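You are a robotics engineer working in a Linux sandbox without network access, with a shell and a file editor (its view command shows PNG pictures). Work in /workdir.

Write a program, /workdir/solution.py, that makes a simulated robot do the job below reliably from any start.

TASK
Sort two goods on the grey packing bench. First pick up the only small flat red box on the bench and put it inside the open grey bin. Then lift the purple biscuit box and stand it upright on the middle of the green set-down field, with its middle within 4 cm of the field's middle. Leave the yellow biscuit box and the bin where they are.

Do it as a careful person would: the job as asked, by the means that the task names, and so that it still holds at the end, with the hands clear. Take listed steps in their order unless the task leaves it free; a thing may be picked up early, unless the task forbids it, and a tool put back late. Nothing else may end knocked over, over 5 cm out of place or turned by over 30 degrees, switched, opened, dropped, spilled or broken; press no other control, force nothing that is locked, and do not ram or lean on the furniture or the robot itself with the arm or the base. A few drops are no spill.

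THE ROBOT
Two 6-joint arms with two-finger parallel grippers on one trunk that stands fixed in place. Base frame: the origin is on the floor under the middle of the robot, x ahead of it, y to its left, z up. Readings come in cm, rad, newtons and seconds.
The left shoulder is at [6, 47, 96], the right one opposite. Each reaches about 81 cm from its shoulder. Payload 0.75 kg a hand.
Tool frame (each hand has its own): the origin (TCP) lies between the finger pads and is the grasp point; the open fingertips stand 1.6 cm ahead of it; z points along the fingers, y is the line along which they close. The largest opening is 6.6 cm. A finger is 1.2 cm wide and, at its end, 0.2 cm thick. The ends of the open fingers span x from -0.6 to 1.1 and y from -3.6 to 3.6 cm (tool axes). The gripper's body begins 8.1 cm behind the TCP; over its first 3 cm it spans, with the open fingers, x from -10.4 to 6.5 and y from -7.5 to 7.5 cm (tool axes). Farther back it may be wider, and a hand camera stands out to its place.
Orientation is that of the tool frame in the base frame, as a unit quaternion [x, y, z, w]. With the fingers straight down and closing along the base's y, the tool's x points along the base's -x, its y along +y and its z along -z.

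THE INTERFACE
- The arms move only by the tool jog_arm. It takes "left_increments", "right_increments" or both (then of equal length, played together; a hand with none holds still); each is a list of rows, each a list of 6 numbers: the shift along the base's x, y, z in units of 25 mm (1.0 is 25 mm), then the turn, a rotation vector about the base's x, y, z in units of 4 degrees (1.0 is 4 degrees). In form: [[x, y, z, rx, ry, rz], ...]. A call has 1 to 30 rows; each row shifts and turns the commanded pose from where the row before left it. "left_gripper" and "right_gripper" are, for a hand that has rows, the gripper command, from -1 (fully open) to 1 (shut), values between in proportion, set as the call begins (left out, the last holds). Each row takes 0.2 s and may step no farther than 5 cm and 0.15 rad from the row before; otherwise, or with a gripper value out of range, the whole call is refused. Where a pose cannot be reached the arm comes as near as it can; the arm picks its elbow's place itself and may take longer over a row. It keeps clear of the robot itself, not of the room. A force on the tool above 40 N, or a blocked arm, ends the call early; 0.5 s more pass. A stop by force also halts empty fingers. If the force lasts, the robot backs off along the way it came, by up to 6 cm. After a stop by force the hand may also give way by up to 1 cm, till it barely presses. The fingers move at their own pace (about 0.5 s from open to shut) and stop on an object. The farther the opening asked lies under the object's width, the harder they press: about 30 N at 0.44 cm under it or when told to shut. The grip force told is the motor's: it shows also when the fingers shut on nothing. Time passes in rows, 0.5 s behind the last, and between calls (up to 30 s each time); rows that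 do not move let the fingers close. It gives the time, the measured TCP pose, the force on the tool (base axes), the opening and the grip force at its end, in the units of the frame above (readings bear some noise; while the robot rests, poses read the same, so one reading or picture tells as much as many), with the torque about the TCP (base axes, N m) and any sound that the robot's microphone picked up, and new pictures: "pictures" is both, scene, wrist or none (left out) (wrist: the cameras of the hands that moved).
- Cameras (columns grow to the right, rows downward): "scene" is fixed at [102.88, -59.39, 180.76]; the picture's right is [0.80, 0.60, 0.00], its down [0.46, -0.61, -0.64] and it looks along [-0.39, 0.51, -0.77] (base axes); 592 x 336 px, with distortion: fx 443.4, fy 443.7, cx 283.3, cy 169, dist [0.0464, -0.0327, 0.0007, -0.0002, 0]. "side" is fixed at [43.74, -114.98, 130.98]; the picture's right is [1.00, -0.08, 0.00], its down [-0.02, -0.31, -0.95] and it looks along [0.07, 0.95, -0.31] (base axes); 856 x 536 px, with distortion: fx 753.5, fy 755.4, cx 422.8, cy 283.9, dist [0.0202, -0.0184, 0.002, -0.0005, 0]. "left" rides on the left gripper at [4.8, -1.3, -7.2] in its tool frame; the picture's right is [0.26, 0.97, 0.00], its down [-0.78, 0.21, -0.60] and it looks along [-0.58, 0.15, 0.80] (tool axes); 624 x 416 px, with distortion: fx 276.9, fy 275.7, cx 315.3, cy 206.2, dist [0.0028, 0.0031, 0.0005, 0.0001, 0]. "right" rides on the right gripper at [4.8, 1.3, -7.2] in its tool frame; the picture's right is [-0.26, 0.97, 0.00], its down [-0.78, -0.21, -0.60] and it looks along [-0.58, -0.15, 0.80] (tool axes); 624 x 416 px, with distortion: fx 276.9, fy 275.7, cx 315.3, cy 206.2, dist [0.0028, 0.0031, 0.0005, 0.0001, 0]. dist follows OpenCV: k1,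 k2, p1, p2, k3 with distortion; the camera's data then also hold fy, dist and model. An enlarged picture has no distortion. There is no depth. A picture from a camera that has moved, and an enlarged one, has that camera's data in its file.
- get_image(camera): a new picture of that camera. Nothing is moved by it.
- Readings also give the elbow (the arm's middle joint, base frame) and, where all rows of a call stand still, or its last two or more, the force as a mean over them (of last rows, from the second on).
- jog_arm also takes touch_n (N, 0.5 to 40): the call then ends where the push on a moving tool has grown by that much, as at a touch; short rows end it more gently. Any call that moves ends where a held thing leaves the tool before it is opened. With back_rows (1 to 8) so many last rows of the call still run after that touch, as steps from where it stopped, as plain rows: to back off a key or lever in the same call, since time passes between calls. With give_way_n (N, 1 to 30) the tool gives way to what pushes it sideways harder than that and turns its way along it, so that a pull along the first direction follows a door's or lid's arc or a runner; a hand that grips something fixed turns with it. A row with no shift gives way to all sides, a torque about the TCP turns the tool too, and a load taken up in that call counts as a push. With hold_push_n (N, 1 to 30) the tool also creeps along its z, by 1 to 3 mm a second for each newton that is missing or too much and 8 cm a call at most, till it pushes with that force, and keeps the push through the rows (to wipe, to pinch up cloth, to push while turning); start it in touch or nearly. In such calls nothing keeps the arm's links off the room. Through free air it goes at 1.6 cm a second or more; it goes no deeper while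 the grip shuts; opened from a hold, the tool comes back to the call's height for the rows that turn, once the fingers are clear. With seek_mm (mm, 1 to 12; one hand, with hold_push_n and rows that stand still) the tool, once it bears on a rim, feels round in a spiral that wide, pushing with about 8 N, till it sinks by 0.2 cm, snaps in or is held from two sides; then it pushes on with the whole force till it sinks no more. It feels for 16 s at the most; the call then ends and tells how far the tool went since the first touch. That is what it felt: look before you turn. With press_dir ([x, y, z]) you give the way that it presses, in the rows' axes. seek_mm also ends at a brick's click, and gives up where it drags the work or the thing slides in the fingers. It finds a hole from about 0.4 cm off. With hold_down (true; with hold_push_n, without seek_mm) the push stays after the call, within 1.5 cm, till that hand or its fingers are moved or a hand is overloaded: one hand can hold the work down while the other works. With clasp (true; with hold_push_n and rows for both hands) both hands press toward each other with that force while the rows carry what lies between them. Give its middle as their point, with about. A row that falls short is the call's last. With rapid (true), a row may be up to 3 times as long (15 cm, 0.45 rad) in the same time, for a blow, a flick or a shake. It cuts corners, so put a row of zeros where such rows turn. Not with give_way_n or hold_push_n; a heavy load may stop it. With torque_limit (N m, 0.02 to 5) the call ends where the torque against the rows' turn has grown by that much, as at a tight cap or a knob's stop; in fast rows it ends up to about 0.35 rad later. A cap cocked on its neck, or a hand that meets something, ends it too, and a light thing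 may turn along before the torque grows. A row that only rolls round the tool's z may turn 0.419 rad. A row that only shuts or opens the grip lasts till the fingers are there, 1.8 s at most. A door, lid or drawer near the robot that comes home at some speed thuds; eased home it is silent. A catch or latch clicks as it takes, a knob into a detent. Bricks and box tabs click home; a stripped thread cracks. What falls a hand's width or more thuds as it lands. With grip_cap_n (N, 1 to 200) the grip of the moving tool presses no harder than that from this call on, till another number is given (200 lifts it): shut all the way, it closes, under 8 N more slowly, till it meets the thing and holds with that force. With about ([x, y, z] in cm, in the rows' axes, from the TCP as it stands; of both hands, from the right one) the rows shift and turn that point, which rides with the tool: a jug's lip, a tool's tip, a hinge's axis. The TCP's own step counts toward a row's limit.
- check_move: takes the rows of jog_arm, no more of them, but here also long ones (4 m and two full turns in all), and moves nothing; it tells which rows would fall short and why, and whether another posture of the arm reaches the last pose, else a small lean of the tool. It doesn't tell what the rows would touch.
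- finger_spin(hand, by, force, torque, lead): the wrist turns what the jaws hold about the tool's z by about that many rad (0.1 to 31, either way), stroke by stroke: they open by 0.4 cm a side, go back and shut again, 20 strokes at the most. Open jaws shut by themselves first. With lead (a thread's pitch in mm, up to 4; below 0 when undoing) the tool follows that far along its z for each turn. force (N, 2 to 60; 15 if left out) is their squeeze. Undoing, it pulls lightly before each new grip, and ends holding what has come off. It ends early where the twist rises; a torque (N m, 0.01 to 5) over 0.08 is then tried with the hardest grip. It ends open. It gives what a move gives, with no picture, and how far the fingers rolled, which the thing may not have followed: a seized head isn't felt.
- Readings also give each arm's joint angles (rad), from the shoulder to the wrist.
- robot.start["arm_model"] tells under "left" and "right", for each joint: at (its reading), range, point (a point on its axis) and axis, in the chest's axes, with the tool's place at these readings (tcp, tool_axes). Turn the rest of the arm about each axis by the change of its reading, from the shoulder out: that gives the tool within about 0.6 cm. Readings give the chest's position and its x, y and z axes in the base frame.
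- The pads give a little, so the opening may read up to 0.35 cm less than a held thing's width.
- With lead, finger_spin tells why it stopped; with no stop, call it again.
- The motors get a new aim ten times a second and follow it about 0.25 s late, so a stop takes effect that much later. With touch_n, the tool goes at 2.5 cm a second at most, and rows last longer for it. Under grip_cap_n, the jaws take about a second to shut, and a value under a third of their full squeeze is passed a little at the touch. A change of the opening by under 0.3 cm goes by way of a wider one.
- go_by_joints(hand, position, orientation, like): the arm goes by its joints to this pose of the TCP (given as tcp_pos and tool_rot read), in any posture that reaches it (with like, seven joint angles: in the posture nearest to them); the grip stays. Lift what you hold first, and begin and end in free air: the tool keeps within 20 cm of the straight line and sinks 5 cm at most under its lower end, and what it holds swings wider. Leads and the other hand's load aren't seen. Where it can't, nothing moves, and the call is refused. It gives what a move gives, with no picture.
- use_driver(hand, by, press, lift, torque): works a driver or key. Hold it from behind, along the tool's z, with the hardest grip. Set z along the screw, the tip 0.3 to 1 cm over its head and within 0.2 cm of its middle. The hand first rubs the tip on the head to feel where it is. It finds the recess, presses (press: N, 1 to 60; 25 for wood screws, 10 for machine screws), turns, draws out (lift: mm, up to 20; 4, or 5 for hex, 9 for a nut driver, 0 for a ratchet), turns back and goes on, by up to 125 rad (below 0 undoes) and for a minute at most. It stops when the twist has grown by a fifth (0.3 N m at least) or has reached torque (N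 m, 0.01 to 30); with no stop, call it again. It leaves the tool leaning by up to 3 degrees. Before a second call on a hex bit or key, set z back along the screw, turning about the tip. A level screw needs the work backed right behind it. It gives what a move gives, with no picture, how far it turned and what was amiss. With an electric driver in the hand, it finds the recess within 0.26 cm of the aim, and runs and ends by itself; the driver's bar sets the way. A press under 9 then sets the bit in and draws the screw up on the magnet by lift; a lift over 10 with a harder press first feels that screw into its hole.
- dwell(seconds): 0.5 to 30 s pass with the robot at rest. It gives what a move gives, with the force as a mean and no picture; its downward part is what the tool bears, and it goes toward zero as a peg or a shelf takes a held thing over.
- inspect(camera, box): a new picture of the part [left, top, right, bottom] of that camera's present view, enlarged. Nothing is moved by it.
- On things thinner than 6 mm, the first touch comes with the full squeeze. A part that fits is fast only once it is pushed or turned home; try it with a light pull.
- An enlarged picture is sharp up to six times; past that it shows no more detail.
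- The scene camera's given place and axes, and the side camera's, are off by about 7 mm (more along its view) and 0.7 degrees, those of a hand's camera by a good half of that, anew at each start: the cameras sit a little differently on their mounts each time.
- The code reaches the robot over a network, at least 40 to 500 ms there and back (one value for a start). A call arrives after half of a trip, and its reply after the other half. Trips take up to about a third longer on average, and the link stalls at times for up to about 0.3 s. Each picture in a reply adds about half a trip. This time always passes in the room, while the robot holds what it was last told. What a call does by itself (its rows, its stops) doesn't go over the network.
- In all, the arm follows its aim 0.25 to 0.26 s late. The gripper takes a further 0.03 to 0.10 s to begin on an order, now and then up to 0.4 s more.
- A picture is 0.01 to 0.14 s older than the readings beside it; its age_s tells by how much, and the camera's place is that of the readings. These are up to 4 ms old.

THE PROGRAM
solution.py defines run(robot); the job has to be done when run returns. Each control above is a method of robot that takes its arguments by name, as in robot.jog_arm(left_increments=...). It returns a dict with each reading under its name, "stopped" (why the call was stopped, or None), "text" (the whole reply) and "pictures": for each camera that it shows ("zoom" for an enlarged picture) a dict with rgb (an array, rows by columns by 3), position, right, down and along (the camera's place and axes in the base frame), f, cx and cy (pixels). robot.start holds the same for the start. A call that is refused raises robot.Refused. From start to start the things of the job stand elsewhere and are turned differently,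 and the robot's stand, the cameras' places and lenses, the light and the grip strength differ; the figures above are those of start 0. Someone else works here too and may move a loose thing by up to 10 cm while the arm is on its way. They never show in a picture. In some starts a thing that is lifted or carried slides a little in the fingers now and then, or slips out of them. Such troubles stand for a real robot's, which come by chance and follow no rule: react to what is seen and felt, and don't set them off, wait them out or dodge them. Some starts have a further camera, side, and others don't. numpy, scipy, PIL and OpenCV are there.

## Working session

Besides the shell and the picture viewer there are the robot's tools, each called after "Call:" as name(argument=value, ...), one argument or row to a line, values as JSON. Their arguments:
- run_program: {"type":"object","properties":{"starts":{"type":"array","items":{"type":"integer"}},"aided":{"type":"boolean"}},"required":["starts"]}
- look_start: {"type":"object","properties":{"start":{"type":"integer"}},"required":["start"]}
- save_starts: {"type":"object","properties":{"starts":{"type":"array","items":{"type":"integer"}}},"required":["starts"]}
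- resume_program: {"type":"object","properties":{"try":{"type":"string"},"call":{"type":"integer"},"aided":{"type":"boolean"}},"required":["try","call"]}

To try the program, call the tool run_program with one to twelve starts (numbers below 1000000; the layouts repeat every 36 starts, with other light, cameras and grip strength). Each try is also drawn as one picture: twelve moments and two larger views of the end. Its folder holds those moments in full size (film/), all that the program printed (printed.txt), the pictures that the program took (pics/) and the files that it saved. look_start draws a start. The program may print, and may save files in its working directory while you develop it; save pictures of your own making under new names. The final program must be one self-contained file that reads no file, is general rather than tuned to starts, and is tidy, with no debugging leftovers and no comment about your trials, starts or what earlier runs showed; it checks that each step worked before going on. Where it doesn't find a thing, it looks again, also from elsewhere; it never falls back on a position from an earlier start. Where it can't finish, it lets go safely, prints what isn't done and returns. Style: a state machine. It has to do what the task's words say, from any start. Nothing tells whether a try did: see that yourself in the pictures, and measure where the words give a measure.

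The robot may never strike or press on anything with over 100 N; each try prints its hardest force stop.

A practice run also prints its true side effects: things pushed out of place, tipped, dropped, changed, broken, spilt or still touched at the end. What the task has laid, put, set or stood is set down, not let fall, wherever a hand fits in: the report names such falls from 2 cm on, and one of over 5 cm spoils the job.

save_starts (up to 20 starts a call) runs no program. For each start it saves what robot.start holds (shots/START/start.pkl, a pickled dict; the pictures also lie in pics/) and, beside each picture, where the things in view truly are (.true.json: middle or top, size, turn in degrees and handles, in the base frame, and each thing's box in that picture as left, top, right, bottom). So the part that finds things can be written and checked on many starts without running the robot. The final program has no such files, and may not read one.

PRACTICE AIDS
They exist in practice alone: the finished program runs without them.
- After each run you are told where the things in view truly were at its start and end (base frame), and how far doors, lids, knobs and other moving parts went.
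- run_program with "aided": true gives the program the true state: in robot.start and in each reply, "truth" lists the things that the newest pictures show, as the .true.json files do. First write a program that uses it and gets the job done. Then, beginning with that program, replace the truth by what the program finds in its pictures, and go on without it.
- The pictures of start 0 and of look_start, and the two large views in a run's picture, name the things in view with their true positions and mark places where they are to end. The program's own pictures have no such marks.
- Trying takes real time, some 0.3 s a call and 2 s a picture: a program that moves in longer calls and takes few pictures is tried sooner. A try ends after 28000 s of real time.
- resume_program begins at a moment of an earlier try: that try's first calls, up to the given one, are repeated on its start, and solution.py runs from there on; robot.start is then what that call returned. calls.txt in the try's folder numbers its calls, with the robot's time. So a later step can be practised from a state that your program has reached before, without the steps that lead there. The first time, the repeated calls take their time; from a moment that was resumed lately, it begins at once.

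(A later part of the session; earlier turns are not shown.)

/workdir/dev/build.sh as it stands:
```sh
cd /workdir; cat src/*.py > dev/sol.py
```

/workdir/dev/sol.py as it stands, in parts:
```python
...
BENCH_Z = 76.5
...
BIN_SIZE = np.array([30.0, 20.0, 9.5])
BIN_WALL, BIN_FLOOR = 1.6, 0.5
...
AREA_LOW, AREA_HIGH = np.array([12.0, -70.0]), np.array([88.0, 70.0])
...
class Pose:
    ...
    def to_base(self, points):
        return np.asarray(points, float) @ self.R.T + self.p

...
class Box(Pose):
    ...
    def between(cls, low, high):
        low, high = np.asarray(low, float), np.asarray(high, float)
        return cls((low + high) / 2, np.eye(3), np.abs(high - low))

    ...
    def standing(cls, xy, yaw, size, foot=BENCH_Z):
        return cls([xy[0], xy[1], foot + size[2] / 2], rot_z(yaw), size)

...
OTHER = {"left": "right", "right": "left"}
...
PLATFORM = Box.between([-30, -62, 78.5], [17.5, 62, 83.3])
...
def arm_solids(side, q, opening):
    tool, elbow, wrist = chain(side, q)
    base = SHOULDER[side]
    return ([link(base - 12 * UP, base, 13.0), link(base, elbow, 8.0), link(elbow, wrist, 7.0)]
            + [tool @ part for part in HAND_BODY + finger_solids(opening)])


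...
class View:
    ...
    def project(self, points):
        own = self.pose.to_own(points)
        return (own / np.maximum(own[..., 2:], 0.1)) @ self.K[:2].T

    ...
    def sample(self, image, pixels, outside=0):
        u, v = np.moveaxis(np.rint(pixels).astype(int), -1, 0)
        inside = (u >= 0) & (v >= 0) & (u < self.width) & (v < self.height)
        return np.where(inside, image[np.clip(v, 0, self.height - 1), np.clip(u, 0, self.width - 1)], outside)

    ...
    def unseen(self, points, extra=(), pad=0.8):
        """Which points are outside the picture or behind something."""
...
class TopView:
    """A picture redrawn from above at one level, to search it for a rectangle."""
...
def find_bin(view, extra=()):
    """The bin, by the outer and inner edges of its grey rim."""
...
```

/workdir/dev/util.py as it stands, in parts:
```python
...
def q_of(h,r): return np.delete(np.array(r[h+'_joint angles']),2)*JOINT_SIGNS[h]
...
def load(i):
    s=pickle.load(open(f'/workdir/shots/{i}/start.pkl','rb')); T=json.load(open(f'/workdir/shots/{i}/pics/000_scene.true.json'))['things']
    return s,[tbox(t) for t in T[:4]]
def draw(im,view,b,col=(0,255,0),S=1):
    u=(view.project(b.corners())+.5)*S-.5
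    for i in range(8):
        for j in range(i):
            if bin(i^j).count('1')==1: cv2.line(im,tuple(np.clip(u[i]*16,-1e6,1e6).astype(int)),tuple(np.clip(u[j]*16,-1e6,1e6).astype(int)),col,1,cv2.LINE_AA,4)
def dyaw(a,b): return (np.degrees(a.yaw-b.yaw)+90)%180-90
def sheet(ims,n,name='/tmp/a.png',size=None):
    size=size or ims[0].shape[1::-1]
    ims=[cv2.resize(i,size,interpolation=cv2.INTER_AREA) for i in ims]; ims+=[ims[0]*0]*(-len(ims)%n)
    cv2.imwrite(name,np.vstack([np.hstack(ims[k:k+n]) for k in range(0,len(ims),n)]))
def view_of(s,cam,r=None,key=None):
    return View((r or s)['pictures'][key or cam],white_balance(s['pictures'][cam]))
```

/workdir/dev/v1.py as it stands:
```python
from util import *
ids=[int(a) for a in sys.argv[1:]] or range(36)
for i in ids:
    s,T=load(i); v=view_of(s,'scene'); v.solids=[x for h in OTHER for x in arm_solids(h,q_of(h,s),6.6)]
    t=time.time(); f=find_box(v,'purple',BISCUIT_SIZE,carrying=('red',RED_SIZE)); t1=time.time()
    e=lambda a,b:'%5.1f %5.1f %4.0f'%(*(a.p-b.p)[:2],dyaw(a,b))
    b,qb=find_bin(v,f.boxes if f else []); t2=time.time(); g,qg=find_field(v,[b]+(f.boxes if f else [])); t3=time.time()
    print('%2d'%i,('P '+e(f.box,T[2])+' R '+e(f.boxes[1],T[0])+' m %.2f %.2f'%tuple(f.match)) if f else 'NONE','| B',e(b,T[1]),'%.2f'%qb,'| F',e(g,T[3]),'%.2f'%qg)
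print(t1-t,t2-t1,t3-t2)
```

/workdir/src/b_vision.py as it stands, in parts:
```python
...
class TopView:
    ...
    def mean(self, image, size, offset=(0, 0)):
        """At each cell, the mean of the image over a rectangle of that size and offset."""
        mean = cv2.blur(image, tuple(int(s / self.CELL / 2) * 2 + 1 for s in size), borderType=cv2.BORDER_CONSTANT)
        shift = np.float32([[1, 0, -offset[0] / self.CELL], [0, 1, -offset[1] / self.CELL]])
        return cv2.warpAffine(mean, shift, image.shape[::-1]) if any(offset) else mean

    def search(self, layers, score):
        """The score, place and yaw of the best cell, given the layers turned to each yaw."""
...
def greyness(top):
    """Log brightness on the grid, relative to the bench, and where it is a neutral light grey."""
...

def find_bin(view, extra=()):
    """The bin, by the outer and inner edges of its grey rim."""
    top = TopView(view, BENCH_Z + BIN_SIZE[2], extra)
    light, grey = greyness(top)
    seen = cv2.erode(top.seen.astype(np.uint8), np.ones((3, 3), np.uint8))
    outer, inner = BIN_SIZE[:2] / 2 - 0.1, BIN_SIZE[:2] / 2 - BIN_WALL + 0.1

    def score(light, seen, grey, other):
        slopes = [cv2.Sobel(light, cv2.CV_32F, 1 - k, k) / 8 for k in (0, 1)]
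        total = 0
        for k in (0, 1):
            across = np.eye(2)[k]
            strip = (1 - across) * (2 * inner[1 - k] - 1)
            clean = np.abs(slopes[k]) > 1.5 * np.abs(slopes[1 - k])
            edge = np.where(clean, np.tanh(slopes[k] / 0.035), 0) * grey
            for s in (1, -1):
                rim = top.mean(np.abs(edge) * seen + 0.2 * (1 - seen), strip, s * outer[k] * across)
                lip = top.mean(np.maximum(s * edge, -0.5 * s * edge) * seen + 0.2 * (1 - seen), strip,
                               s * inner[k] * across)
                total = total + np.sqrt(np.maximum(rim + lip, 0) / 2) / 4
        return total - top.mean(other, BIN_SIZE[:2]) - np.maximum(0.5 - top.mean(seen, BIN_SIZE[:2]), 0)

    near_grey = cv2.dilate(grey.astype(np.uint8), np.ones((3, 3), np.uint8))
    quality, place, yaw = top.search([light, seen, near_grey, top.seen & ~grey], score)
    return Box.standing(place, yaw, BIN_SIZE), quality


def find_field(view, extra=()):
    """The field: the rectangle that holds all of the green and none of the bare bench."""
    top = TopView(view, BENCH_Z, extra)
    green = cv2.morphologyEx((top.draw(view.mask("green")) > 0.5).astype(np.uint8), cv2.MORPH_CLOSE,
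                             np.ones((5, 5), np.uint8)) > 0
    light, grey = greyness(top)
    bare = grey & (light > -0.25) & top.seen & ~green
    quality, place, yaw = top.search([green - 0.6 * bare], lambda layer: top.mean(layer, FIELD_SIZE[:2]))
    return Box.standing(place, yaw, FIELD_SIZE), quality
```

View /workdir/start0/pics/000_scene.png

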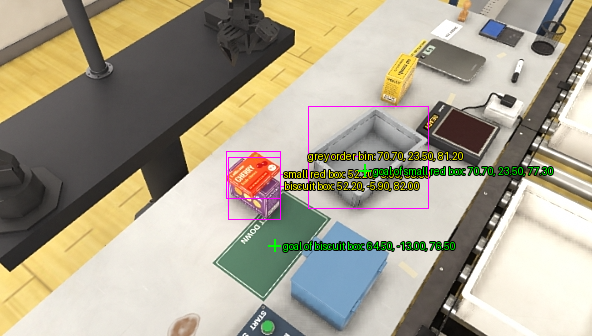

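```bash
cd /workdir && nproc && free -g && sh dev/build.sh && cd dev && python v1.py; cat cov.py; cat ../shots/0/pics/000_scene.true.json
```

```text
2
               total        used        free      shared  buff/cache   available
Mem:               3           0           3           0           0           3
Swap:              0           0           0
 0 P  -1.3   1.6   -1 R  -1.4   1.5    1 m 0.80 0.85 | B  -1.0   1.3    2 0.88 | F  -0.9   0.6    0 0.95
 1 P  -0.2  -0.9    3 R   0.3  -0.4    1 m 0.78 0.91 | B   0.1  -0.3    0 0.91 | F   0.5  -1.2    0 0.92
 2 P  -0.4   1.5    1 R  -0.2   1.3    2 m 0.74 0.69 | B  -0.5  -7.0    3 0.79 | F  -0.1   0.8    0 1.00
 3 P   0.3   0.1    3 R   0.5   0.4    2 m 0.79 0.92 | B   0.5  -0.3    0 0.92 | F   0.5   0.6    0 0.98
 4 P  -1.1   0.4   -1 R  -1.2   0.3    1 m 0.65 0.90 | B  -0.5   0.4   -2 0.92 | F  -1.1  -0.6    0 0.97
 5 P  -2.6  -0.1    3 R  -2.5   0.3    1 m 0.68 0.87 | B  -2.0   0.2    0 0.94 | F  -2.3   0.0    0 0.73
 6 P  -2.0  -0.4    0 R  -1.9  -0.5   -1 m 0.67 1.00 | B  -1.5  -1.4   -1 0.79 | F  -2.1  -1.4    0 1.00
 7 P   1.2   0.4   -1 R   1.5   0.9    1 m 0.70 0.89 | B   1.0   0.8    1 0.87 | F   1.3   1.0    0 0.96
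 8 P  -2.1  -1.3   -3 R  -1.8  -1.3   -2 m 0.72 0.66 | B  -0.9  -0.1   -1 0.93 | F  -1.4  -1.4   -3 0.93
 9 NONE | B  -0.3   1.5    0 0.88 | F   0.1   0.8    0 0.97
10 P   2.1  -3.7    8 R   1.6  -3.1    2 m 0.66 0.84 | B   1.7  -2.5    0 0.86 | F   2.3  -4.2    0 0.76
11 P   0.5   0.4    1 R   0.5   0.1   -0 m 0.75 0.90 | B   0.5  -0.3    0 0.92 | F   0.3  -0.2    0 0.99
12 P  -2.3  -0.8    1 R  -2.2  -0.5    0 m 0.87 0.83 | B  -1.6   0.0    0 0.86 | F  -1.3  -0.8    0 0.78
13 P  -1.0  -0.9    3 R  -1.3  -1.1    2 m 0.68 0.90 | B  -0.7  -1.2    0 0.89 | F  -0.1  -1.3    1 0.99
14 P   1.1   0.1    5 R   1.0   0.7    1 m 0.75 0.98 | B   1.2   0.7   -1 0.73 | F   1.1   0.6    0 1.00
15 P   1.1   0.7   -3 R   1.5   0.7   -0 m 0.85 0.97 | B   1.4  -0.1   -1 0.91 | F   1.3   0.8    0 0.83
16 P  -1.4   1.4    6 R  -1.3   2.1    2 m 0.93 0.81 | B  -1.3   2.4    0 0.87 | F  -0.9   2.8    0 0.99
17 NONE | B   0.4  -0.1    1 0.80 | F   1.3  -0.8    0 1.00
18 P  -0.3  -1.7    2 R   0.2  -1.9    1 m 0.89 1.00 | B  -0.3  -2.9    0 0.87 | F  -0.1  -2.2    0 0.76
19 P   0.7   0.3   -3 R   0.5   0.1   -1 m 0.74 0.92 | B   1.0  -0.1    1 0.87 | F   0.5  -0.4    0 0.92
20 P  -0.3  -0.5    7 R  -0.0  -0.0    3 m 0.84 0.90 | B  -1.0  -0.9    1 0.87 | F  -0.7  -0.6    0 0.84
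21 P  -0.6  -1.4   12 R  -1.5  -0.7    2 m 0.70 0.90 | B  -0.3   0.5   -1 0.95 | F  -1.3   0.5   -2 0.86
22 NONE | B   0.9  -0.1   -1 0.86 | F   0.7  -0.2    0 1.00
23 P  -1.2  -0.8   -3 R  -1.3  -1.1    1 m 0.65 0.91 | B  -1.0  -0.7    1 0.91 | F  -1.1  -2.2    0 0.99
24 NONE | B  -0.9  -0.2    1 0.91 | F  -1.0  -0.6   -1 0.99
25 NONE | B  -0.1   1.5    0 0.94 | F  -0.1   2.0    0 0.25
26 P  -1.1  -0.6   -2 R  -0.8  -0.3   -1 m 0.64 0.86 | B  -0.6  -1.0    0 0.93 | F  -0.9  -0.8    0 0.93
27 P   2.5   2.5    1 R   2.0   2.9    1 m 0.61 0.92 | B   1.5   1.5    0 0.89 | F   2.1   2.6    0 0.74
28 P  -0.2  -0.8   -2 R  -0.0  -0.8   -1 m 0.76 0.81 | B   0.3  -1.1    0 0.87 | F   0.1  -1.2    0 0.98
29 P  -0.6   1.7    0 R  -0.5   1.9    0 m 0.68 1.00 | B  -0.4   1.7    0 0.88 | F  -0.3   2.2    0 1.00
30 P  -0.8   0.3   -0 R  -0.4   0.7    0 m 0.84 0.67 | B   5.2  -0.4    0 0.81 | F  -0.1  -0.2    0 1.00
31 P   0.7   0.5   -0 R   0.6   0.8   -0 m 0.65 0.98 | B   0.8   0.5    0 0.95 | F   0.5   0.4    0 0.89
32 NONE | B  -1.4   0.2    1 0.91 | F  -0.9  -0.4    0 1.00
33 P   0.5  -1.0    4 R   1.2  -0.5    1 m 0.65 0.95 | B   0.5  -1.4    1 0.93 | F   0.3  -0.2    0 0.95
34 P   0.3   0.3    0 R   0.2   0.3    1 m 0.74 0.93 | B   0.7   0.4    0 0.92 | F   0.3  -0.4    0 0.98
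35 P  -1.4   0.5   -0 R  -1.6   0.5    1 m 0.83 0.78 | B  -0.7   1.0   -1 0.95 | F  -0.9   0.2    0 0.98
1.262679100036621 3.0247316360473633 0.710017204284668
import sys; sys.path.insert(0,'/workdir/dev')
from k import *
import json,itertools
def grid(lo,hi,step=1.6):
    ax=[np.linspace(a,b,max(2,int(np.ceil((b-a)/step))+1)) for a,b in zip(lo,hi)]
    P=np.array(list(itertools.product(*ax)))
    return P[((P==lo)|(P==hi)).sum(1)>=2]
BODY=np.vstack([grid([-2.4,-7.5,-11.1],[2.4,7.5,-8.1]),grid([3,-2.6,-10],[6.5,2.6,-7]),grid([-10.4,-2.4,-14],[-5,2.4,-8.6]),grid([-3.3,-3,-22],[3.3,3,-11],2.5)])
def fingers(o):
    P=[]
    for z,xl,xh,t in [(1.6,-.6,1.1,.3),(0,-1,1.4,.8),(-2,-1.6,1.9,1.6),(-4.5,-2.6,2.6,2.4),(-7,-2.4,2.4,2.5)]:
        for s in(1,-1):
            for x in(xl,xh): P+=[[x,s*(o/2+t),z],[x,s*(o/2+.1),z]]
    return np.array(P)
def sd(P,b):
    c,R,s=b; d=np.abs((P-c)@R)-s/2
    return (np.linalg.norm(np.maximum(d,0),axis=1)+np.minimum(d.max(1),0)).min()
def walls(c,yaw):
    R=rz(yaw); return [(np.r_[c[:2],81.25]+R@o,R,np.array(s)) for o,s in [([9.2,0,0],[1.6,30,9.5]),([-9.2,0,0],[1.6,30,9.5]),([0,14.2,0],[20,1.6,9.5]),([0,-14.2,0],[20,1.6,9.5])]]
PLAT=(np.array([-5,0,81.]),np.eye(3),np.array([45,124,4.6]))
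def reach(h,p,R): return np.linalg.norm(p-R[:,2]*HAND-SH[h])
def ok(h,p,R,m=59):
    return reach(h,p,R)<m and any(((q>LO+.1)&(q<HI-.1)).all() for q in ik(h,p,R))
def picks(h,red,pur,W,pitches=(0,)):
    out=[]
    for end in(0,np.pi):
      for al in(0,20,-20,40,-40,60,-60):
        for up in(1,-1):
          for pt in pitches:
            a=np.radians(al); A=rz(red[1]+end); z=A@rz(a)@ry(np.radians(pt))
            tip=red[0]+A@[-3.5-0.85*abs(np.sin(a)),np.clip(-4.2*np.tan(a),-2.2,2.2),0]
            R=tool(z[:,0],z[:,2]*up); p=tip-1.6*R[:,2]+[0,0,.3+8.5*np.sin(np.radians(pt))]
            if not(ok(h,p,R) and ok(h,p+[0,0,8],R)): continue
            cl=min(sd(BODY@R.T+p-k*R[:,2],b) for b in W+[PLAT,pur] for k in(0,3.5))
            cl=min(cl,min(sd(fingers(6.6)@R.T+p-k*R[:,2],b) for b in W+[PLAT] for k in(0,3.5)))
            if cl>1.5: out.append((al*up,al,up,pt,round(cl,1)))
    return out
def places(h,binc,byaw,W):
    out=[]
    for al in(0,20,-20,40,-40,60,-60):
      for end in(0,np.pi):
       for dy in(0,20,-20):
        for phi in(50,60,70,80):
          for up in(1,-1):
            a=np.radians(al*up); U=rz(byaw+np.pi/2+end+np.radians(dy)); A=U@ry(np.radians(phi))
            foot=np.r_[binc[:2],77.3]+U@[8,0,0]
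            c=foot+A@[-5.75,0,1]; z=A@rz(a)
            tip=c+A@[-3.5-0.85*abs(np.sin(a)),np.clip(-4.2*np.tan(a),-2.2,2.2),0]
            R=tool(z[:,0],z[:,2]*up); p=tip-1.6*R[:,2]
            low=foot+U@[-11,0,0]+[0,0,3]+A@[0,(tip-c)@A[:,1],0]; p2=low-1.6*R[:,2]+3.3*A[:,2]
            if not(ok(h,p,R) and ok(h,p2,R) and ok(h,p+[0,0,11],R)): continue
            cl=min(sd(np.vstack([BODY,fingers(6.6)])@R.T+pp,b) for b in W+[PLAT] for pp in(p,p2))
            if cl>1.0: out.append((al,dy,phi,round(cl,1)))
    return out
def purple(h,c,yaw):
    out=[]
    for end in(0,np.pi):
      for th in(0,15,30,45,60):
        for off in(0,2,4):
          for fl in(1,-1):
            A=rz(yaw+end); t=np.radians(th); R=tool(A@[np.sin(t),0,-np.cos(t)],A[:,1]*fl); p=np.r_[c[:2],85.5]-A[:,0]*off
            if ok(h,p,R) and ok(h,p-5*R[:,2],R): out.append((th,off,fl))
    return out
if __name__=='__main__':
  for i in range(36):
    T=json.load(open(f'shots/{i}/pics/000_scene.true.json'))['things']
    red=(np.array(T[0]['centre']),np.radians(T[0]['yaw'])); bc=np.array(T[1]['centre']); by=np.radians(T[1]['yaw'])
    pur=(np.array(T[2]['centre']),rz(np.radians(T[2]['yaw'])),np.array(T[2]['size'])); W=walls(bc,by)
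    s=f'{i:2d}'
    for h in('left','right'):
        pk=picks(h,red,pur,W); pl=places(h,bc,by,W)
        a=set(x[0] for x in pk); b=set(x[0] for x in pl)
        f=lambda S: str(min(abs(x) for x in S)) if S else '-'
        s+=f' | {h[0]} pick {f(a):>2} pitched {f([x[0] for x in picks(h,red,pur,W,(15,))]):>2} place {f(b):>2} both {f(a&b):>2}'
    F=np.array(T[3]['top']); r=F-SH['right']
    pl=set(x[:2] for x in purple('right',F,np.arctan2(r[1],r[0]))); pk=set(x[:2] for x in purple('right',pur[0],np.radians(T[2]['yaw'])))
    print(s,'| purple',sorted(pl&pk)[:2],'Rpick',sorted(pk)[-1:], 'L',sorted(set(x[:2] for x in purple('left',pur[0],np.radians(T[2]['yaw']))))[:1])
{"time_s": 0.0, "things": [{"name": "small red box", "centre": [52.2, -5.9, 88.5], "size": [11.5, 9.0, 2.0], "yaw": 88.0, "tilt": 0, "foot_top_z": [87.5, 89.5], "box": [226, 151, 280, 198]}, {"name": "grey order bin", "centre": [70.7, 23.5, 81.2], "size": [20.0, 30.0, 9.5], "yaw": 169.0, "tilt": 0, "foot_top_z": [76.5, 86.0], "box": [308, 106, 428, 208]}, {"name": "biscuit box", "centre": [52.2, -5.9, 82.0], "size": [13.7, 6.0, 11.0], "yaw": -2.0, "tilt": 0, "foot_top_z": [76.5, 87.5], "box": [228, 157, 280, 219]}, {"name": "green set-down field", "top": [64.5, -13.0, 76.5], "size": [28.0, 16.0], "yaw": -90.0}, {"name": "front clamp lever", "centre": [68.3, -76.0, 84.1], "handles": [[68.3, -75.8, 84.5]], "moves": "turns", "axis": [1.0, 0.0, 0.0], "pivot": [68.3, -77.5, 80.8], "now": -25.0, "shut_open": [-25.0, 25.0]}]}
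```

View /workdir/shots/0/pics/000_side.png

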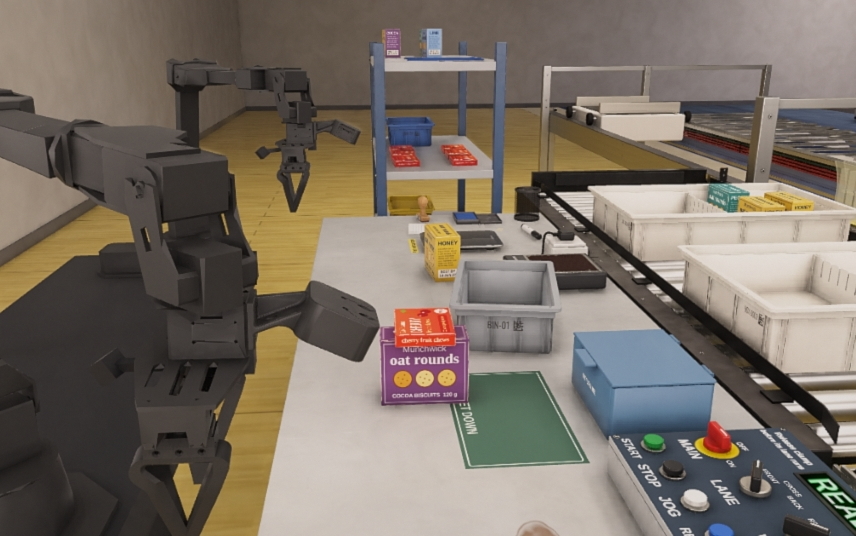

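```bash
cd /workdir/dev && cat > /tmp/s.py <<'E'
import sys; sys.path.insert(0,'/workdir/dev')
from util import *
ims=[]
for i in (2,30,25,6):
    s,T=load(i); v=view_of(s,'scene'); im=np.clip(v.rgb[...,::-1],0,255).astype(np.uint8).copy()
    for b in [Box.between([-12,-4,83],[-4,4,150]),PLATFORM]: draw(im,v,b,(0,255,0))
    ims.append(im)
sheet(ims,2)
E
python /tmp/s.py; cat ../runs/007_start1/calls.txt | cut -c1-200 | head -30; ls ../runs/007_start1 ../runs/007_start1/pics | head -40
```

```text
1 2.0 s go_by_joints
2 3.8 s go_by_joints
3 5.6 s go_by_joints
4 7.4 s go_by_joints
5 8.2 s jog_arm
6 8.9 s jog_arm
7 9.7 s jog_arm
8 10.5 s jog_arm
9 11.4 s jog_arm
10 12.1 s jog_arm
11 12.9 s jog_arm
12 13.7 s jog_arm
13 14.4 s jog_arm
14 15.2 s jog_arm
15 16.0 s jog_arm
16 16.7 s jog_arm
17 17.5 s jog_arm
18 18.3 s jog_arm
19 19.0 s jog_arm
20 19.8 s jog_arm
21 21.1 s jog_arm
22 22.2 s jog_arm
23 23.3 s jog_arm
24 25.6 s jog_arm
25 27.2 s go_by_joints
26 28.8 s go_by_joints
27 30.3 s go_by_joints
28 31.8 s jog_arm
29 32.8 s jog_arm
30 33.8 s jog_arm
../runs/007_start1:
calls.txt
film
film.png
log.pkl
pics
printed.txt
solution.py

../runs/007_start1/pics:
000_left.json
000_left.png
000_right.json
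000_right.png
000_scene.json
000_scene.png
000_side.json
000_side.png
024_right.json
024_right.png
025_right.json
025_right.png
027_right.json
027_right.png
027_scene.json
027_scene.png
033_right.json
033_right.png
034_right.json
034_right.png
035_right.json
035_right.png
035_scene.json
035_scene.png
059_right.json
059_right.png
060_right.json
060_right.png
060_scene.json
060_scene.png
```

View /tmp/a.png

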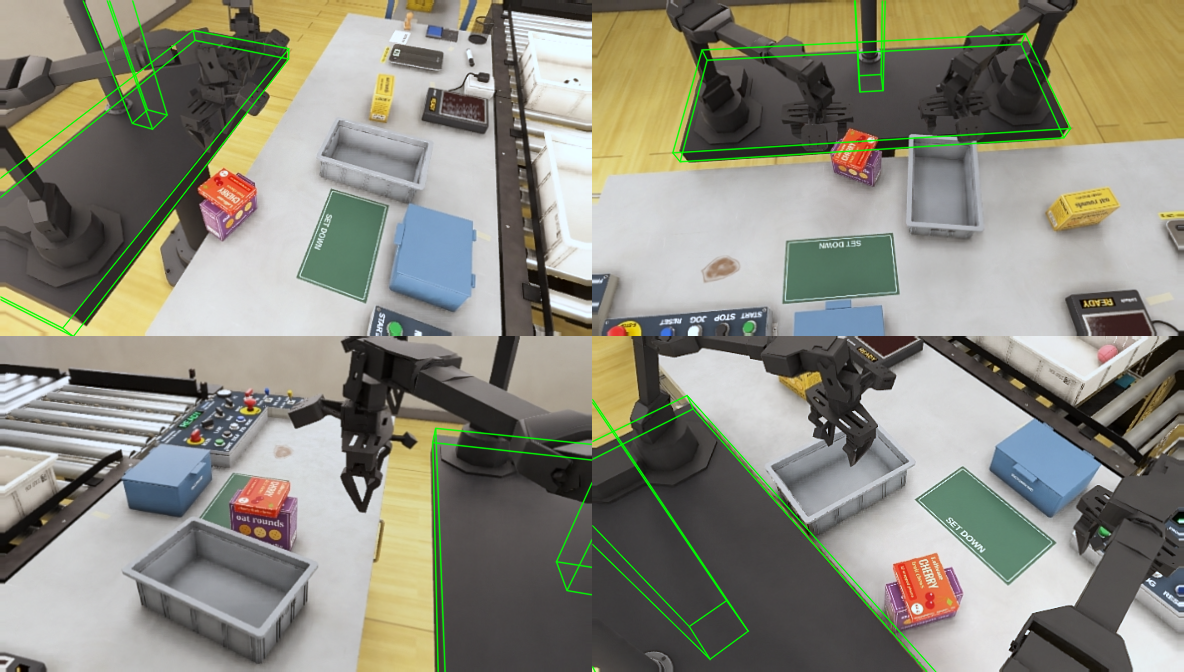

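```bash
cd /workdir/dev && cat > /tmp/s.py <<'E'
import sys; sys.path.insert(0,'/workdir/dev')
from util import *
ims=[]
for i in (2,30,14,6):
  s,T=load(i); v=view_of(s,'scene'); v.solids=[x for h in OTHER for x in arm_solids(h,q_of(h,s),6.6)]
  b,q=find_bin(v)
  for z in (86,76.8):
    top=TopView(v,z); im=np.clip(top.draw(v.rgb)[...,::-1],0,255).astype(np.uint8)
    im=cv2.resize(im,None,fx=3,fy=3,interpolation=cv2.INTER_CUBIC)
    for bb,col in ((b,(0,0,255)),(T[1],(0,255,0))):
        c=bb.to_base(np.array([[1,1,0],[1,-1,0],[-1,-1,0],[-1,1,0]])*([15,10,0] if z>80 else [13.6,8.6,0]))[:,:2]
        for p in ((c-AREA_LOW)/0.4*3+1).astype(int): cv2.circle(im,tuple(p),2,col,-1)
    c=((T[1].p[:2]-AREA_LOW)/0.4*3).astype(int); im=cv2.copyMakeBorder(im,200,200,200,200,0)
    ims.append(im[c[1]+30:c[1]+370,c[0]+30:c[0]+370])
sheet(ims,4)
E
python /tmp/s.py
```

```text
(no output)
```

View /tmp/a.png

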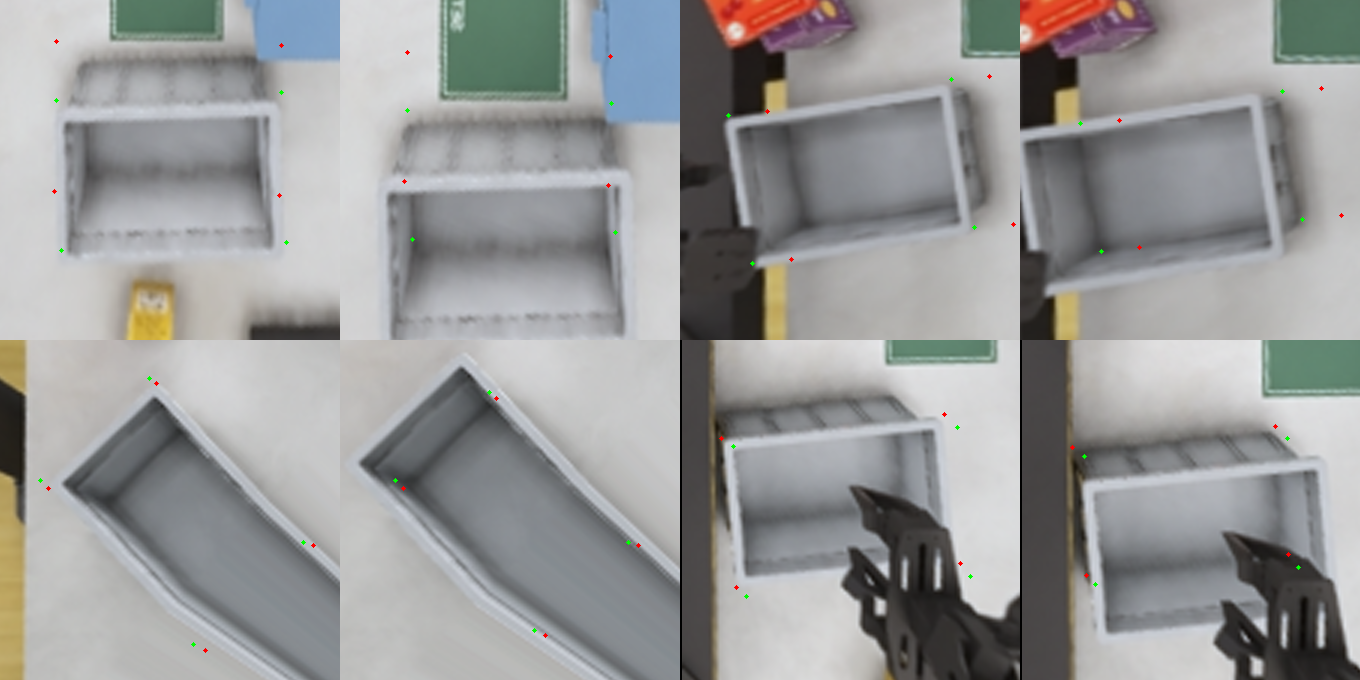

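```bash
cd /workdir && python - <<'E'
s=open('src/b_vision.py').read()
a=s.index('def find_bin'); b=s.index('def find_field')
s=s[:a]+'''def find_bin(view, extra=()):
    """The bin, by the two edges of its grey rim and the dark crease round its floor."""
    top, low = TopView(view, BENCH_Z + BIN_SIZE[2], extra), TopView(view, BENCH_Z + BIN_FLOOR, extra)
    (light, grey), (low_light, low_grey) = greyness(top), greyness(low)
    outer, inner = BIN_SIZE[:2] / 2 - 0.1, BIN_SIZE[:2] / 2 - BIN_WALL + 0.1

    def score(light, seen, grey, other, low_light, low_grey):
        slopes = [cv2.Sobel(light, cv2.CV_32F, 1 - k, k) / 8 for k in (0, 1)]
        total = 0
        for k, across in enumerate(np.eye(2)):
            strip = (1 - across) * (2 * inner[1 - k] - 1)
            edge = np.where(np.abs(slopes[k]) > 1.5 * np.abs(slopes[1 - k]), np.tanh(slopes[k] / 0.035), 0) * grey
            hollow = top.mean(low_light, 4.4 * across) - top.mean(low_light, 1.2 * across)
            crease = np.tanh(np.maximum(hollow, 0) / 0.04) * low_grey
            for s in (1, -1):
                rim = top.mean(np.abs(edge) * seen + 0.2 * (1 - seen), strip, s * outer[k] * across)
                lip = top.mean(np.maximum(s * edge, -0.5 * s * edge) * seen + 0.2 * (1 - seen), strip,
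                               s * inner[k] * across)
                foot = top.mean(crease, strip * 0.9 + 1.2 * across, s * (inner[k] - 0.2) * across)
                total = total + 0.2 * np.sqrt(np.maximum(rim + lip, 0) / 2) + 0.07 * foot
        return total - top.mean(other, BIN_SIZE[:2]) - np.maximum(0.5 - top.mean(seen, BIN_SIZE[:2]), 0)

    patch = np.ones((3, 3), np.uint8)
    layers = [light, cv2.erode(top.seen.astype(np.uint8), patch), cv2.dilate(grey.astype(np.uint8), patch),
              top.seen & ~grey, low_light, low_grey & low.seen]
    quality, place, yaw = top.search(layers, score)
    return Box.standing(place, yaw, BIN_SIZE), quality


'''+s[b:]
open('src/b_vision.py','w').write(s)
E
sh dev/build.sh; cd dev; cat > v6.py <<'E'
from util import *
for cam in ('scene','side'):
  out=[]
  for i in range(36):
    s,T=load(i)
    if cam not in s['pictures']: continue
    v=view_of(s,cam); v.solids=[x for h in OTHER for x in arm_solids(h,q_of(h,s),6.6)]
    e=lambda a,b:'%4.1f %4.1f %3.0f'%(*(a.p-b.p)[:2],dyaw(a,b))
    b,qb=find_bin(v,[T[0],T[2]]); g,qg=find_field(v,[b,T[0],T[2]])
    out.append('%2d B %s %.2f F %s %.2f'%(i,e(b,T[1]),qb,e(g,T[3]),qg))
  print(cam); print('\n'.join(' | '.join(out[k:k+3]) for k in range(0,len(out),3)))
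E
time python v6.py
```

```text
scene
 0 B -0.9  1.4   1 0.94 F -0.9  0.6   0 0.95 |  1 B  0.0 -0.7   0 0.93 F  0.5 -1.2   0 0.92 |  2 B -0.4  1.5  -1 0.83 F -0.1  0.8   0 1.00
 3 B  0.5 -0.3   0 0.95 F  0.5  0.6   0 0.98 |  4 B -0.5  0.4   0 0.96 F -1.1 -0.6   0 0.97 |  5 B -2.2 -0.2   0 0.95 F -2.3  0.0   0 0.73
 6 B -1.7 -1.3   0 0.79 F -2.1 -1.4   0 1.00 |  7 B  1.0  0.8   1 0.86 F  1.3  1.0   0 0.96 |  8 B -0.9 -0.5  -1 0.91 F -1.4 -1.4  -3 0.93
 9 B -0.3  1.5   0 0.88 F  0.1  0.8   0 0.97 | 10 B  1.8 -2.6   1 0.85 F  2.3 -4.2   0 0.76 | 11 B  0.5 -0.3   0 0.93 F  0.3 -0.2   0 0.99
12 B -1.6  0.0   0 0.92 F -1.3 -0.8   0 0.78 | 13 B -0.6 -1.4   1 0.89 F -0.1 -1.3   1 0.99 | 14 B  1.0  0.0   0 0.69 F  1.1  0.6   0 1.00
15 B  1.4 -0.1  -1 0.90 F  1.3  0.8   0 0.83 | 16 B -1.3  2.4   0 0.91 F -0.9  2.8   0 0.99 | 17 B  0.4 -0.1   1 0.77 F  1.3 -0.8   0 1.00
18 B  0.1 -2.6   0 0.92 F -0.1 -2.2   0 0.76 | 19 B  0.8 -0.1   0 0.92 F  0.5 -0.4   0 0.92 | 20 B -0.6 -1.1   1 0.87 F -0.7 -0.6   0 0.84
21 B -0.3  0.5  -1 0.98 F -1.3  0.5  -2 0.86 | 22 B  0.9 -0.1  -1 0.93 F  0.7 -0.2   0 1.00 | 23 B -1.0 -0.7   1 0.93 F -1.1 -2.2   0 0.99
24 B -0.9 -0.7  -1 0.98 F -1.0 -0.6  -1 0.99 | 25 B -0.1  1.5   0 0.99 F -0.1  1.6   0 0.26 | 26 B -0.6 -1.0   0 0.97 F -0.9 -0.8   0 0.93
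27 B  1.5  1.5   0 0.93 F  2.1  2.6   0 0.74 | 28 B  0.6 -0.9   0 0.89 F  0.1 -1.2   0 0.98 | 29 B -0.4  1.7   0 0.88 F -0.3  2.2   0 1.00
30 B -0.1  0.7  -1 0.84 F -0.1 -0.2   0 1.00 | 31 B  0.8  0.5   0 0.99 F  0.5  0.4   0 0.89 | 32 B -1.4  0.2   1 0.93 F -0.9 -0.4   0 1.00
33 B  0.5 -1.4   1 0.99 F  0.3 -0.2   0 0.95 | 34 B  0.7  0.4   0 0.96 F  0.3 -0.4   0 0.98 | 35 B -1.1  0.8   0 0.97 F -0.9  0.2   0 0.98
side
 0 B -0.3 -0.2   0 0.86 F  0.3 -0.2   0 0.93 |  1 B  1.2 -0.8   0 0.86 F  7.8 -13.7  60 0.90 |  2 B -0.4 -0.8   1 0.93 F -0.6 -0.7   2 0.78
 3 B 23.3 18.5  57 0.55 F  0.1 -0.2   0 1.00 |  4 B -0.7 -1.9  -1 0.79 F -0.7 -1.4   0 1.00 |  5 B  0.2 -0.8   0 0.82 F  0.5 -0.4   0 0.87
 6 B -1.5 -0.5   1 0.96 F -1.0 -1.3   1 0.85 |  7 B  0.2  0.5  -1 0.79 F -0.1 -0.8  -1 1.00 |  8 B -1.6  0.3  -1 0.91 F -1.5 -0.2   0 0.60
 9 B -1.1  0.3  -1 0.69 F -0.7 -0.4   0 0.97 | 10 B -1.4 -0.5   0 0.77 F -1.4 -2.4  -4 0.44 | 11 B  0.9  0.2   0 0.75 F  1.9 -0.6   0 0.97
12 B  1.1  0.4   0 0.80 F  1.2  0.1  -1 1.00 | 13 B -0.1 -0.5  -1 0.89 F -0.1 -0.6   0 0.97 | 14 B  0.6 -0.2   2 0.75 F  0.7 -0.6   0 1.00
15 B -0.5 -1.1  -1 0.80 F -0.7 -0.8   0 1.00 | 16 B  0.4  0.1   0 0.88 F  0.4 -0.1  -1 1.00 | 17 B  0.1 -3.7   0 0.68 F  0.1 -2.0   0 1.00
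18 B  0.5 -0.4   0 0.88 F -94.1 -56.6 -90 0.00 | 19 B -0.4 -0.9   1 0.92 F -0.3 -1.2   0 1.00 | 20 B -0.3  1.1   1 0.73 F -0.3  0.6   0 1.00
21 B -0.1 -0.8   1 0.85 F 10.7 -0.2  12 0.16 | 22 B -0.3  0.3  -1 0.84 F -8.9  9.5  72 0.07 | 23 B -0.4  0.6  -1 0.68 F -0.3 -0.2   0 1.00
24 B -0.4 -0.4   1 0.95 F -0.3  0.4   0 0.64 | 25 B  2.0  0.1   0 0.89 F  1.5  1.2   0 0.51 | 26 B  0.8 -0.6  -2 0.88 F  1.1 -2.0   0 0.95
27 B  0.6  1.0  -1 0.78 F  0.5 -0.6   0 0.64 | 28 B -0.0  1.2  -1 0.76 F  0.6  1.0  -1 0.50 | 29 B  1.6 -3.3   1 0.91 F  0.5 -2.2   0 0.66
30 B -0.5  0.8  -1 0.98 F -0.9  1.4   0 0.82 | 31 B  0.2 -0.6   0 0.72 F  0.1 -1.2   0 1.00 | 32 B  0.7 -0.5   0 0.88 F  0.3 -0.4   0 1.00
33 B  0.8  0.4   0 0.84 F  0.7 -0.6   0 1.00 | 34 B -0.1  0.7   0 0.90 F -6.9  8.4 -90 0.01 | 35 B  0.0  0.1   0 1.01 F -0.5  1.0   0 0.76
real	5m29.175s
user	5m45.960s
sys	0m52.953s
```

```bash
cd /workdir/dev && cat > /tmp/s.py <<'E'
import sys; sys.path.insert(0,'/workdir/dev')
from util import *
for cam in ('scene','side'):
  out=[]
  for i in range(36):
    s,T=load(i); v=view_of(s,cam); v.solids=[x for h in OTHER for x in arm_solids(h,q_of(h,s),6.6)]
    def stat(c,hx,hy):
        P=np.array([c+[x,y,0] for x in np.linspace(-hx,hx,12) for y in np.linspace(-hy,hy,16)])
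        P=P[~v.unseen(P,T[:3])]
        if len(P)<10: return '   -        '
        rgb=np.median(np.array([v.sample(v.rgb[...,k],v.project(P)) for k in range(3)]),axis=1)
        h,sa,va=cv2.cvtColor(rgb.astype(np.float32)[None,None],cv2.COLOR_RGB2HSV)[0,0]; return '%3.0f %.2f %3.0f'%(h,sa,va)
    out.append('%2d F %s P %s'%(i,stat(T[3].p,6,11),stat(T[3].p+[17,-35,5],4,12)))
  print(cam); print('\n'.join(' | '.join(out[k:k+4]) for k in range(0,len(out),4)))
E
python /tmp/s.py
```

```text
scene
 0 F 150 0.31 124 P    -         |  1 F 145 0.27 106 P 213 0.23  89 |  2 F 142 0.28 127 P    -         |  3 F 148 0.29 138 P 211 0.27 106
 4 F 147 0.27 121 P 214 0.27  95 |  5 F 139 0.21 124 P 214 0.20  89 |  6 F 147 0.28 134 P    -         |  7 F 136 0.16 146 P 203 0.13 104
 8 F 147 0.27 124 P 212 0.26  95 |  9 F 146 0.31 112 P    -         | 10 F 140 0.24 130 P 213 0.23  99 | 11 F 142 0.27 118 P 215 0.23  87
12 F 177 0.21 177 P 217 0.32 132 | 13 F 150 0.31 121 P    -         | 14 F 146 0.27 123 P 211 0.25  95 | 15 F 147 0.26 105 P 215 0.28  74
16 F 147 0.30 120 P    -         | 17 F 148 0.26 125 P 213 0.25  97 | 18 F 153 0.27  97 P 211 0.30  71 | 19 F 145 0.28 121 P 214 0.25  85
20 F 146 0.26 106 P 214 0.25  80 | 21 F 149 0.31 105 P    -         | 22 F 147 0.31 139 P    -         | 23 F 145 0.28 135 P 206 0.20 101
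24 F 147 0.26 125 P 214 0.26  95 | 25 F 137 0.19 125 P 209 0.19  95 | 26 F 149 0.30  97 P    -         | 27 F 141 0.20 127 P 229 0.12 103
28 F 143 0.30  98 P 213 0.27  76 | 29 F 147 0.22 128 P 212 0.23  91 | 30 F 144 0.28 115 P 217 0.23  85 | 31 F 152 0.26 153 P 213 0.27 122
32 F 146 0.28 129 P    -         | 33 F 143 0.25 135 P    -         | 34 F 144 0.30 116 P    -         | 35 F 146 0.28 105 P 214 0.26  79
side
 0 F 150 0.26 113 P 214 0.29  88 |  1 F 150 0.30  81 P    -         |  2 F 143 0.27 137 P    -         |  3 F 152 0.27 144 P 213 0.29 112
 4 F 149 0.30 124 P 215 0.27 100 |  5 F 142 0.27 117 P    -         |  6 F 147 0.30 130 P    -         |  7 F 143 0.27 131 P 212 0.25 105
 8 F 154 0.26 119 P 210 0.30  80 |  9 F 144 0.29 115 P    -         | 10 F 172 0.27 112 P    -         | 11 F 144 0.27 107 P    -        
12 F 144 0.25 136 P    -         | 13 F 147 0.14 148 P 213 0.22  99 | 14 F 148 0.31 103 P    -         | 15 F 149 0.31  79 P    -        
16 F 147 0.27 128 P    -         | 17 F 150 0.32 102 P 212 0.30  78 | 18 F 172 0.06 188 P 221 0.12 140 | 19 F 143 0.26 127 P    -        
20 F 150 0.30  96 P 215 0.29  75 | 21 F 136 0.09 142 P 210 0.12  79 | 22 F 138 0.06 149 P 222 0.12  93 | 23 F 147 0.28 119 P 213 0.29  88
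24 F 144 0.26  86 P    -         | 25 F 183 0.23 149 P    -         | 26 F 165 0.17 130 P 211 0.29 101 | 27 F 142 0.27  97 P    -        
28 F 145 0.28 111 P    -         | 29 F 146 0.26 108 P    -         | 30 F 144 0.26 111 P    -         | 31 F 151 0.32 117 P 213 0.30  88
32 F 145 0.30 108 P    -         | 33 F 144 0.30 131 P    -         | 34 F 142 0.08 145 P 215 0.14  85 | 35 F 146 0.26 114 P    -        
```

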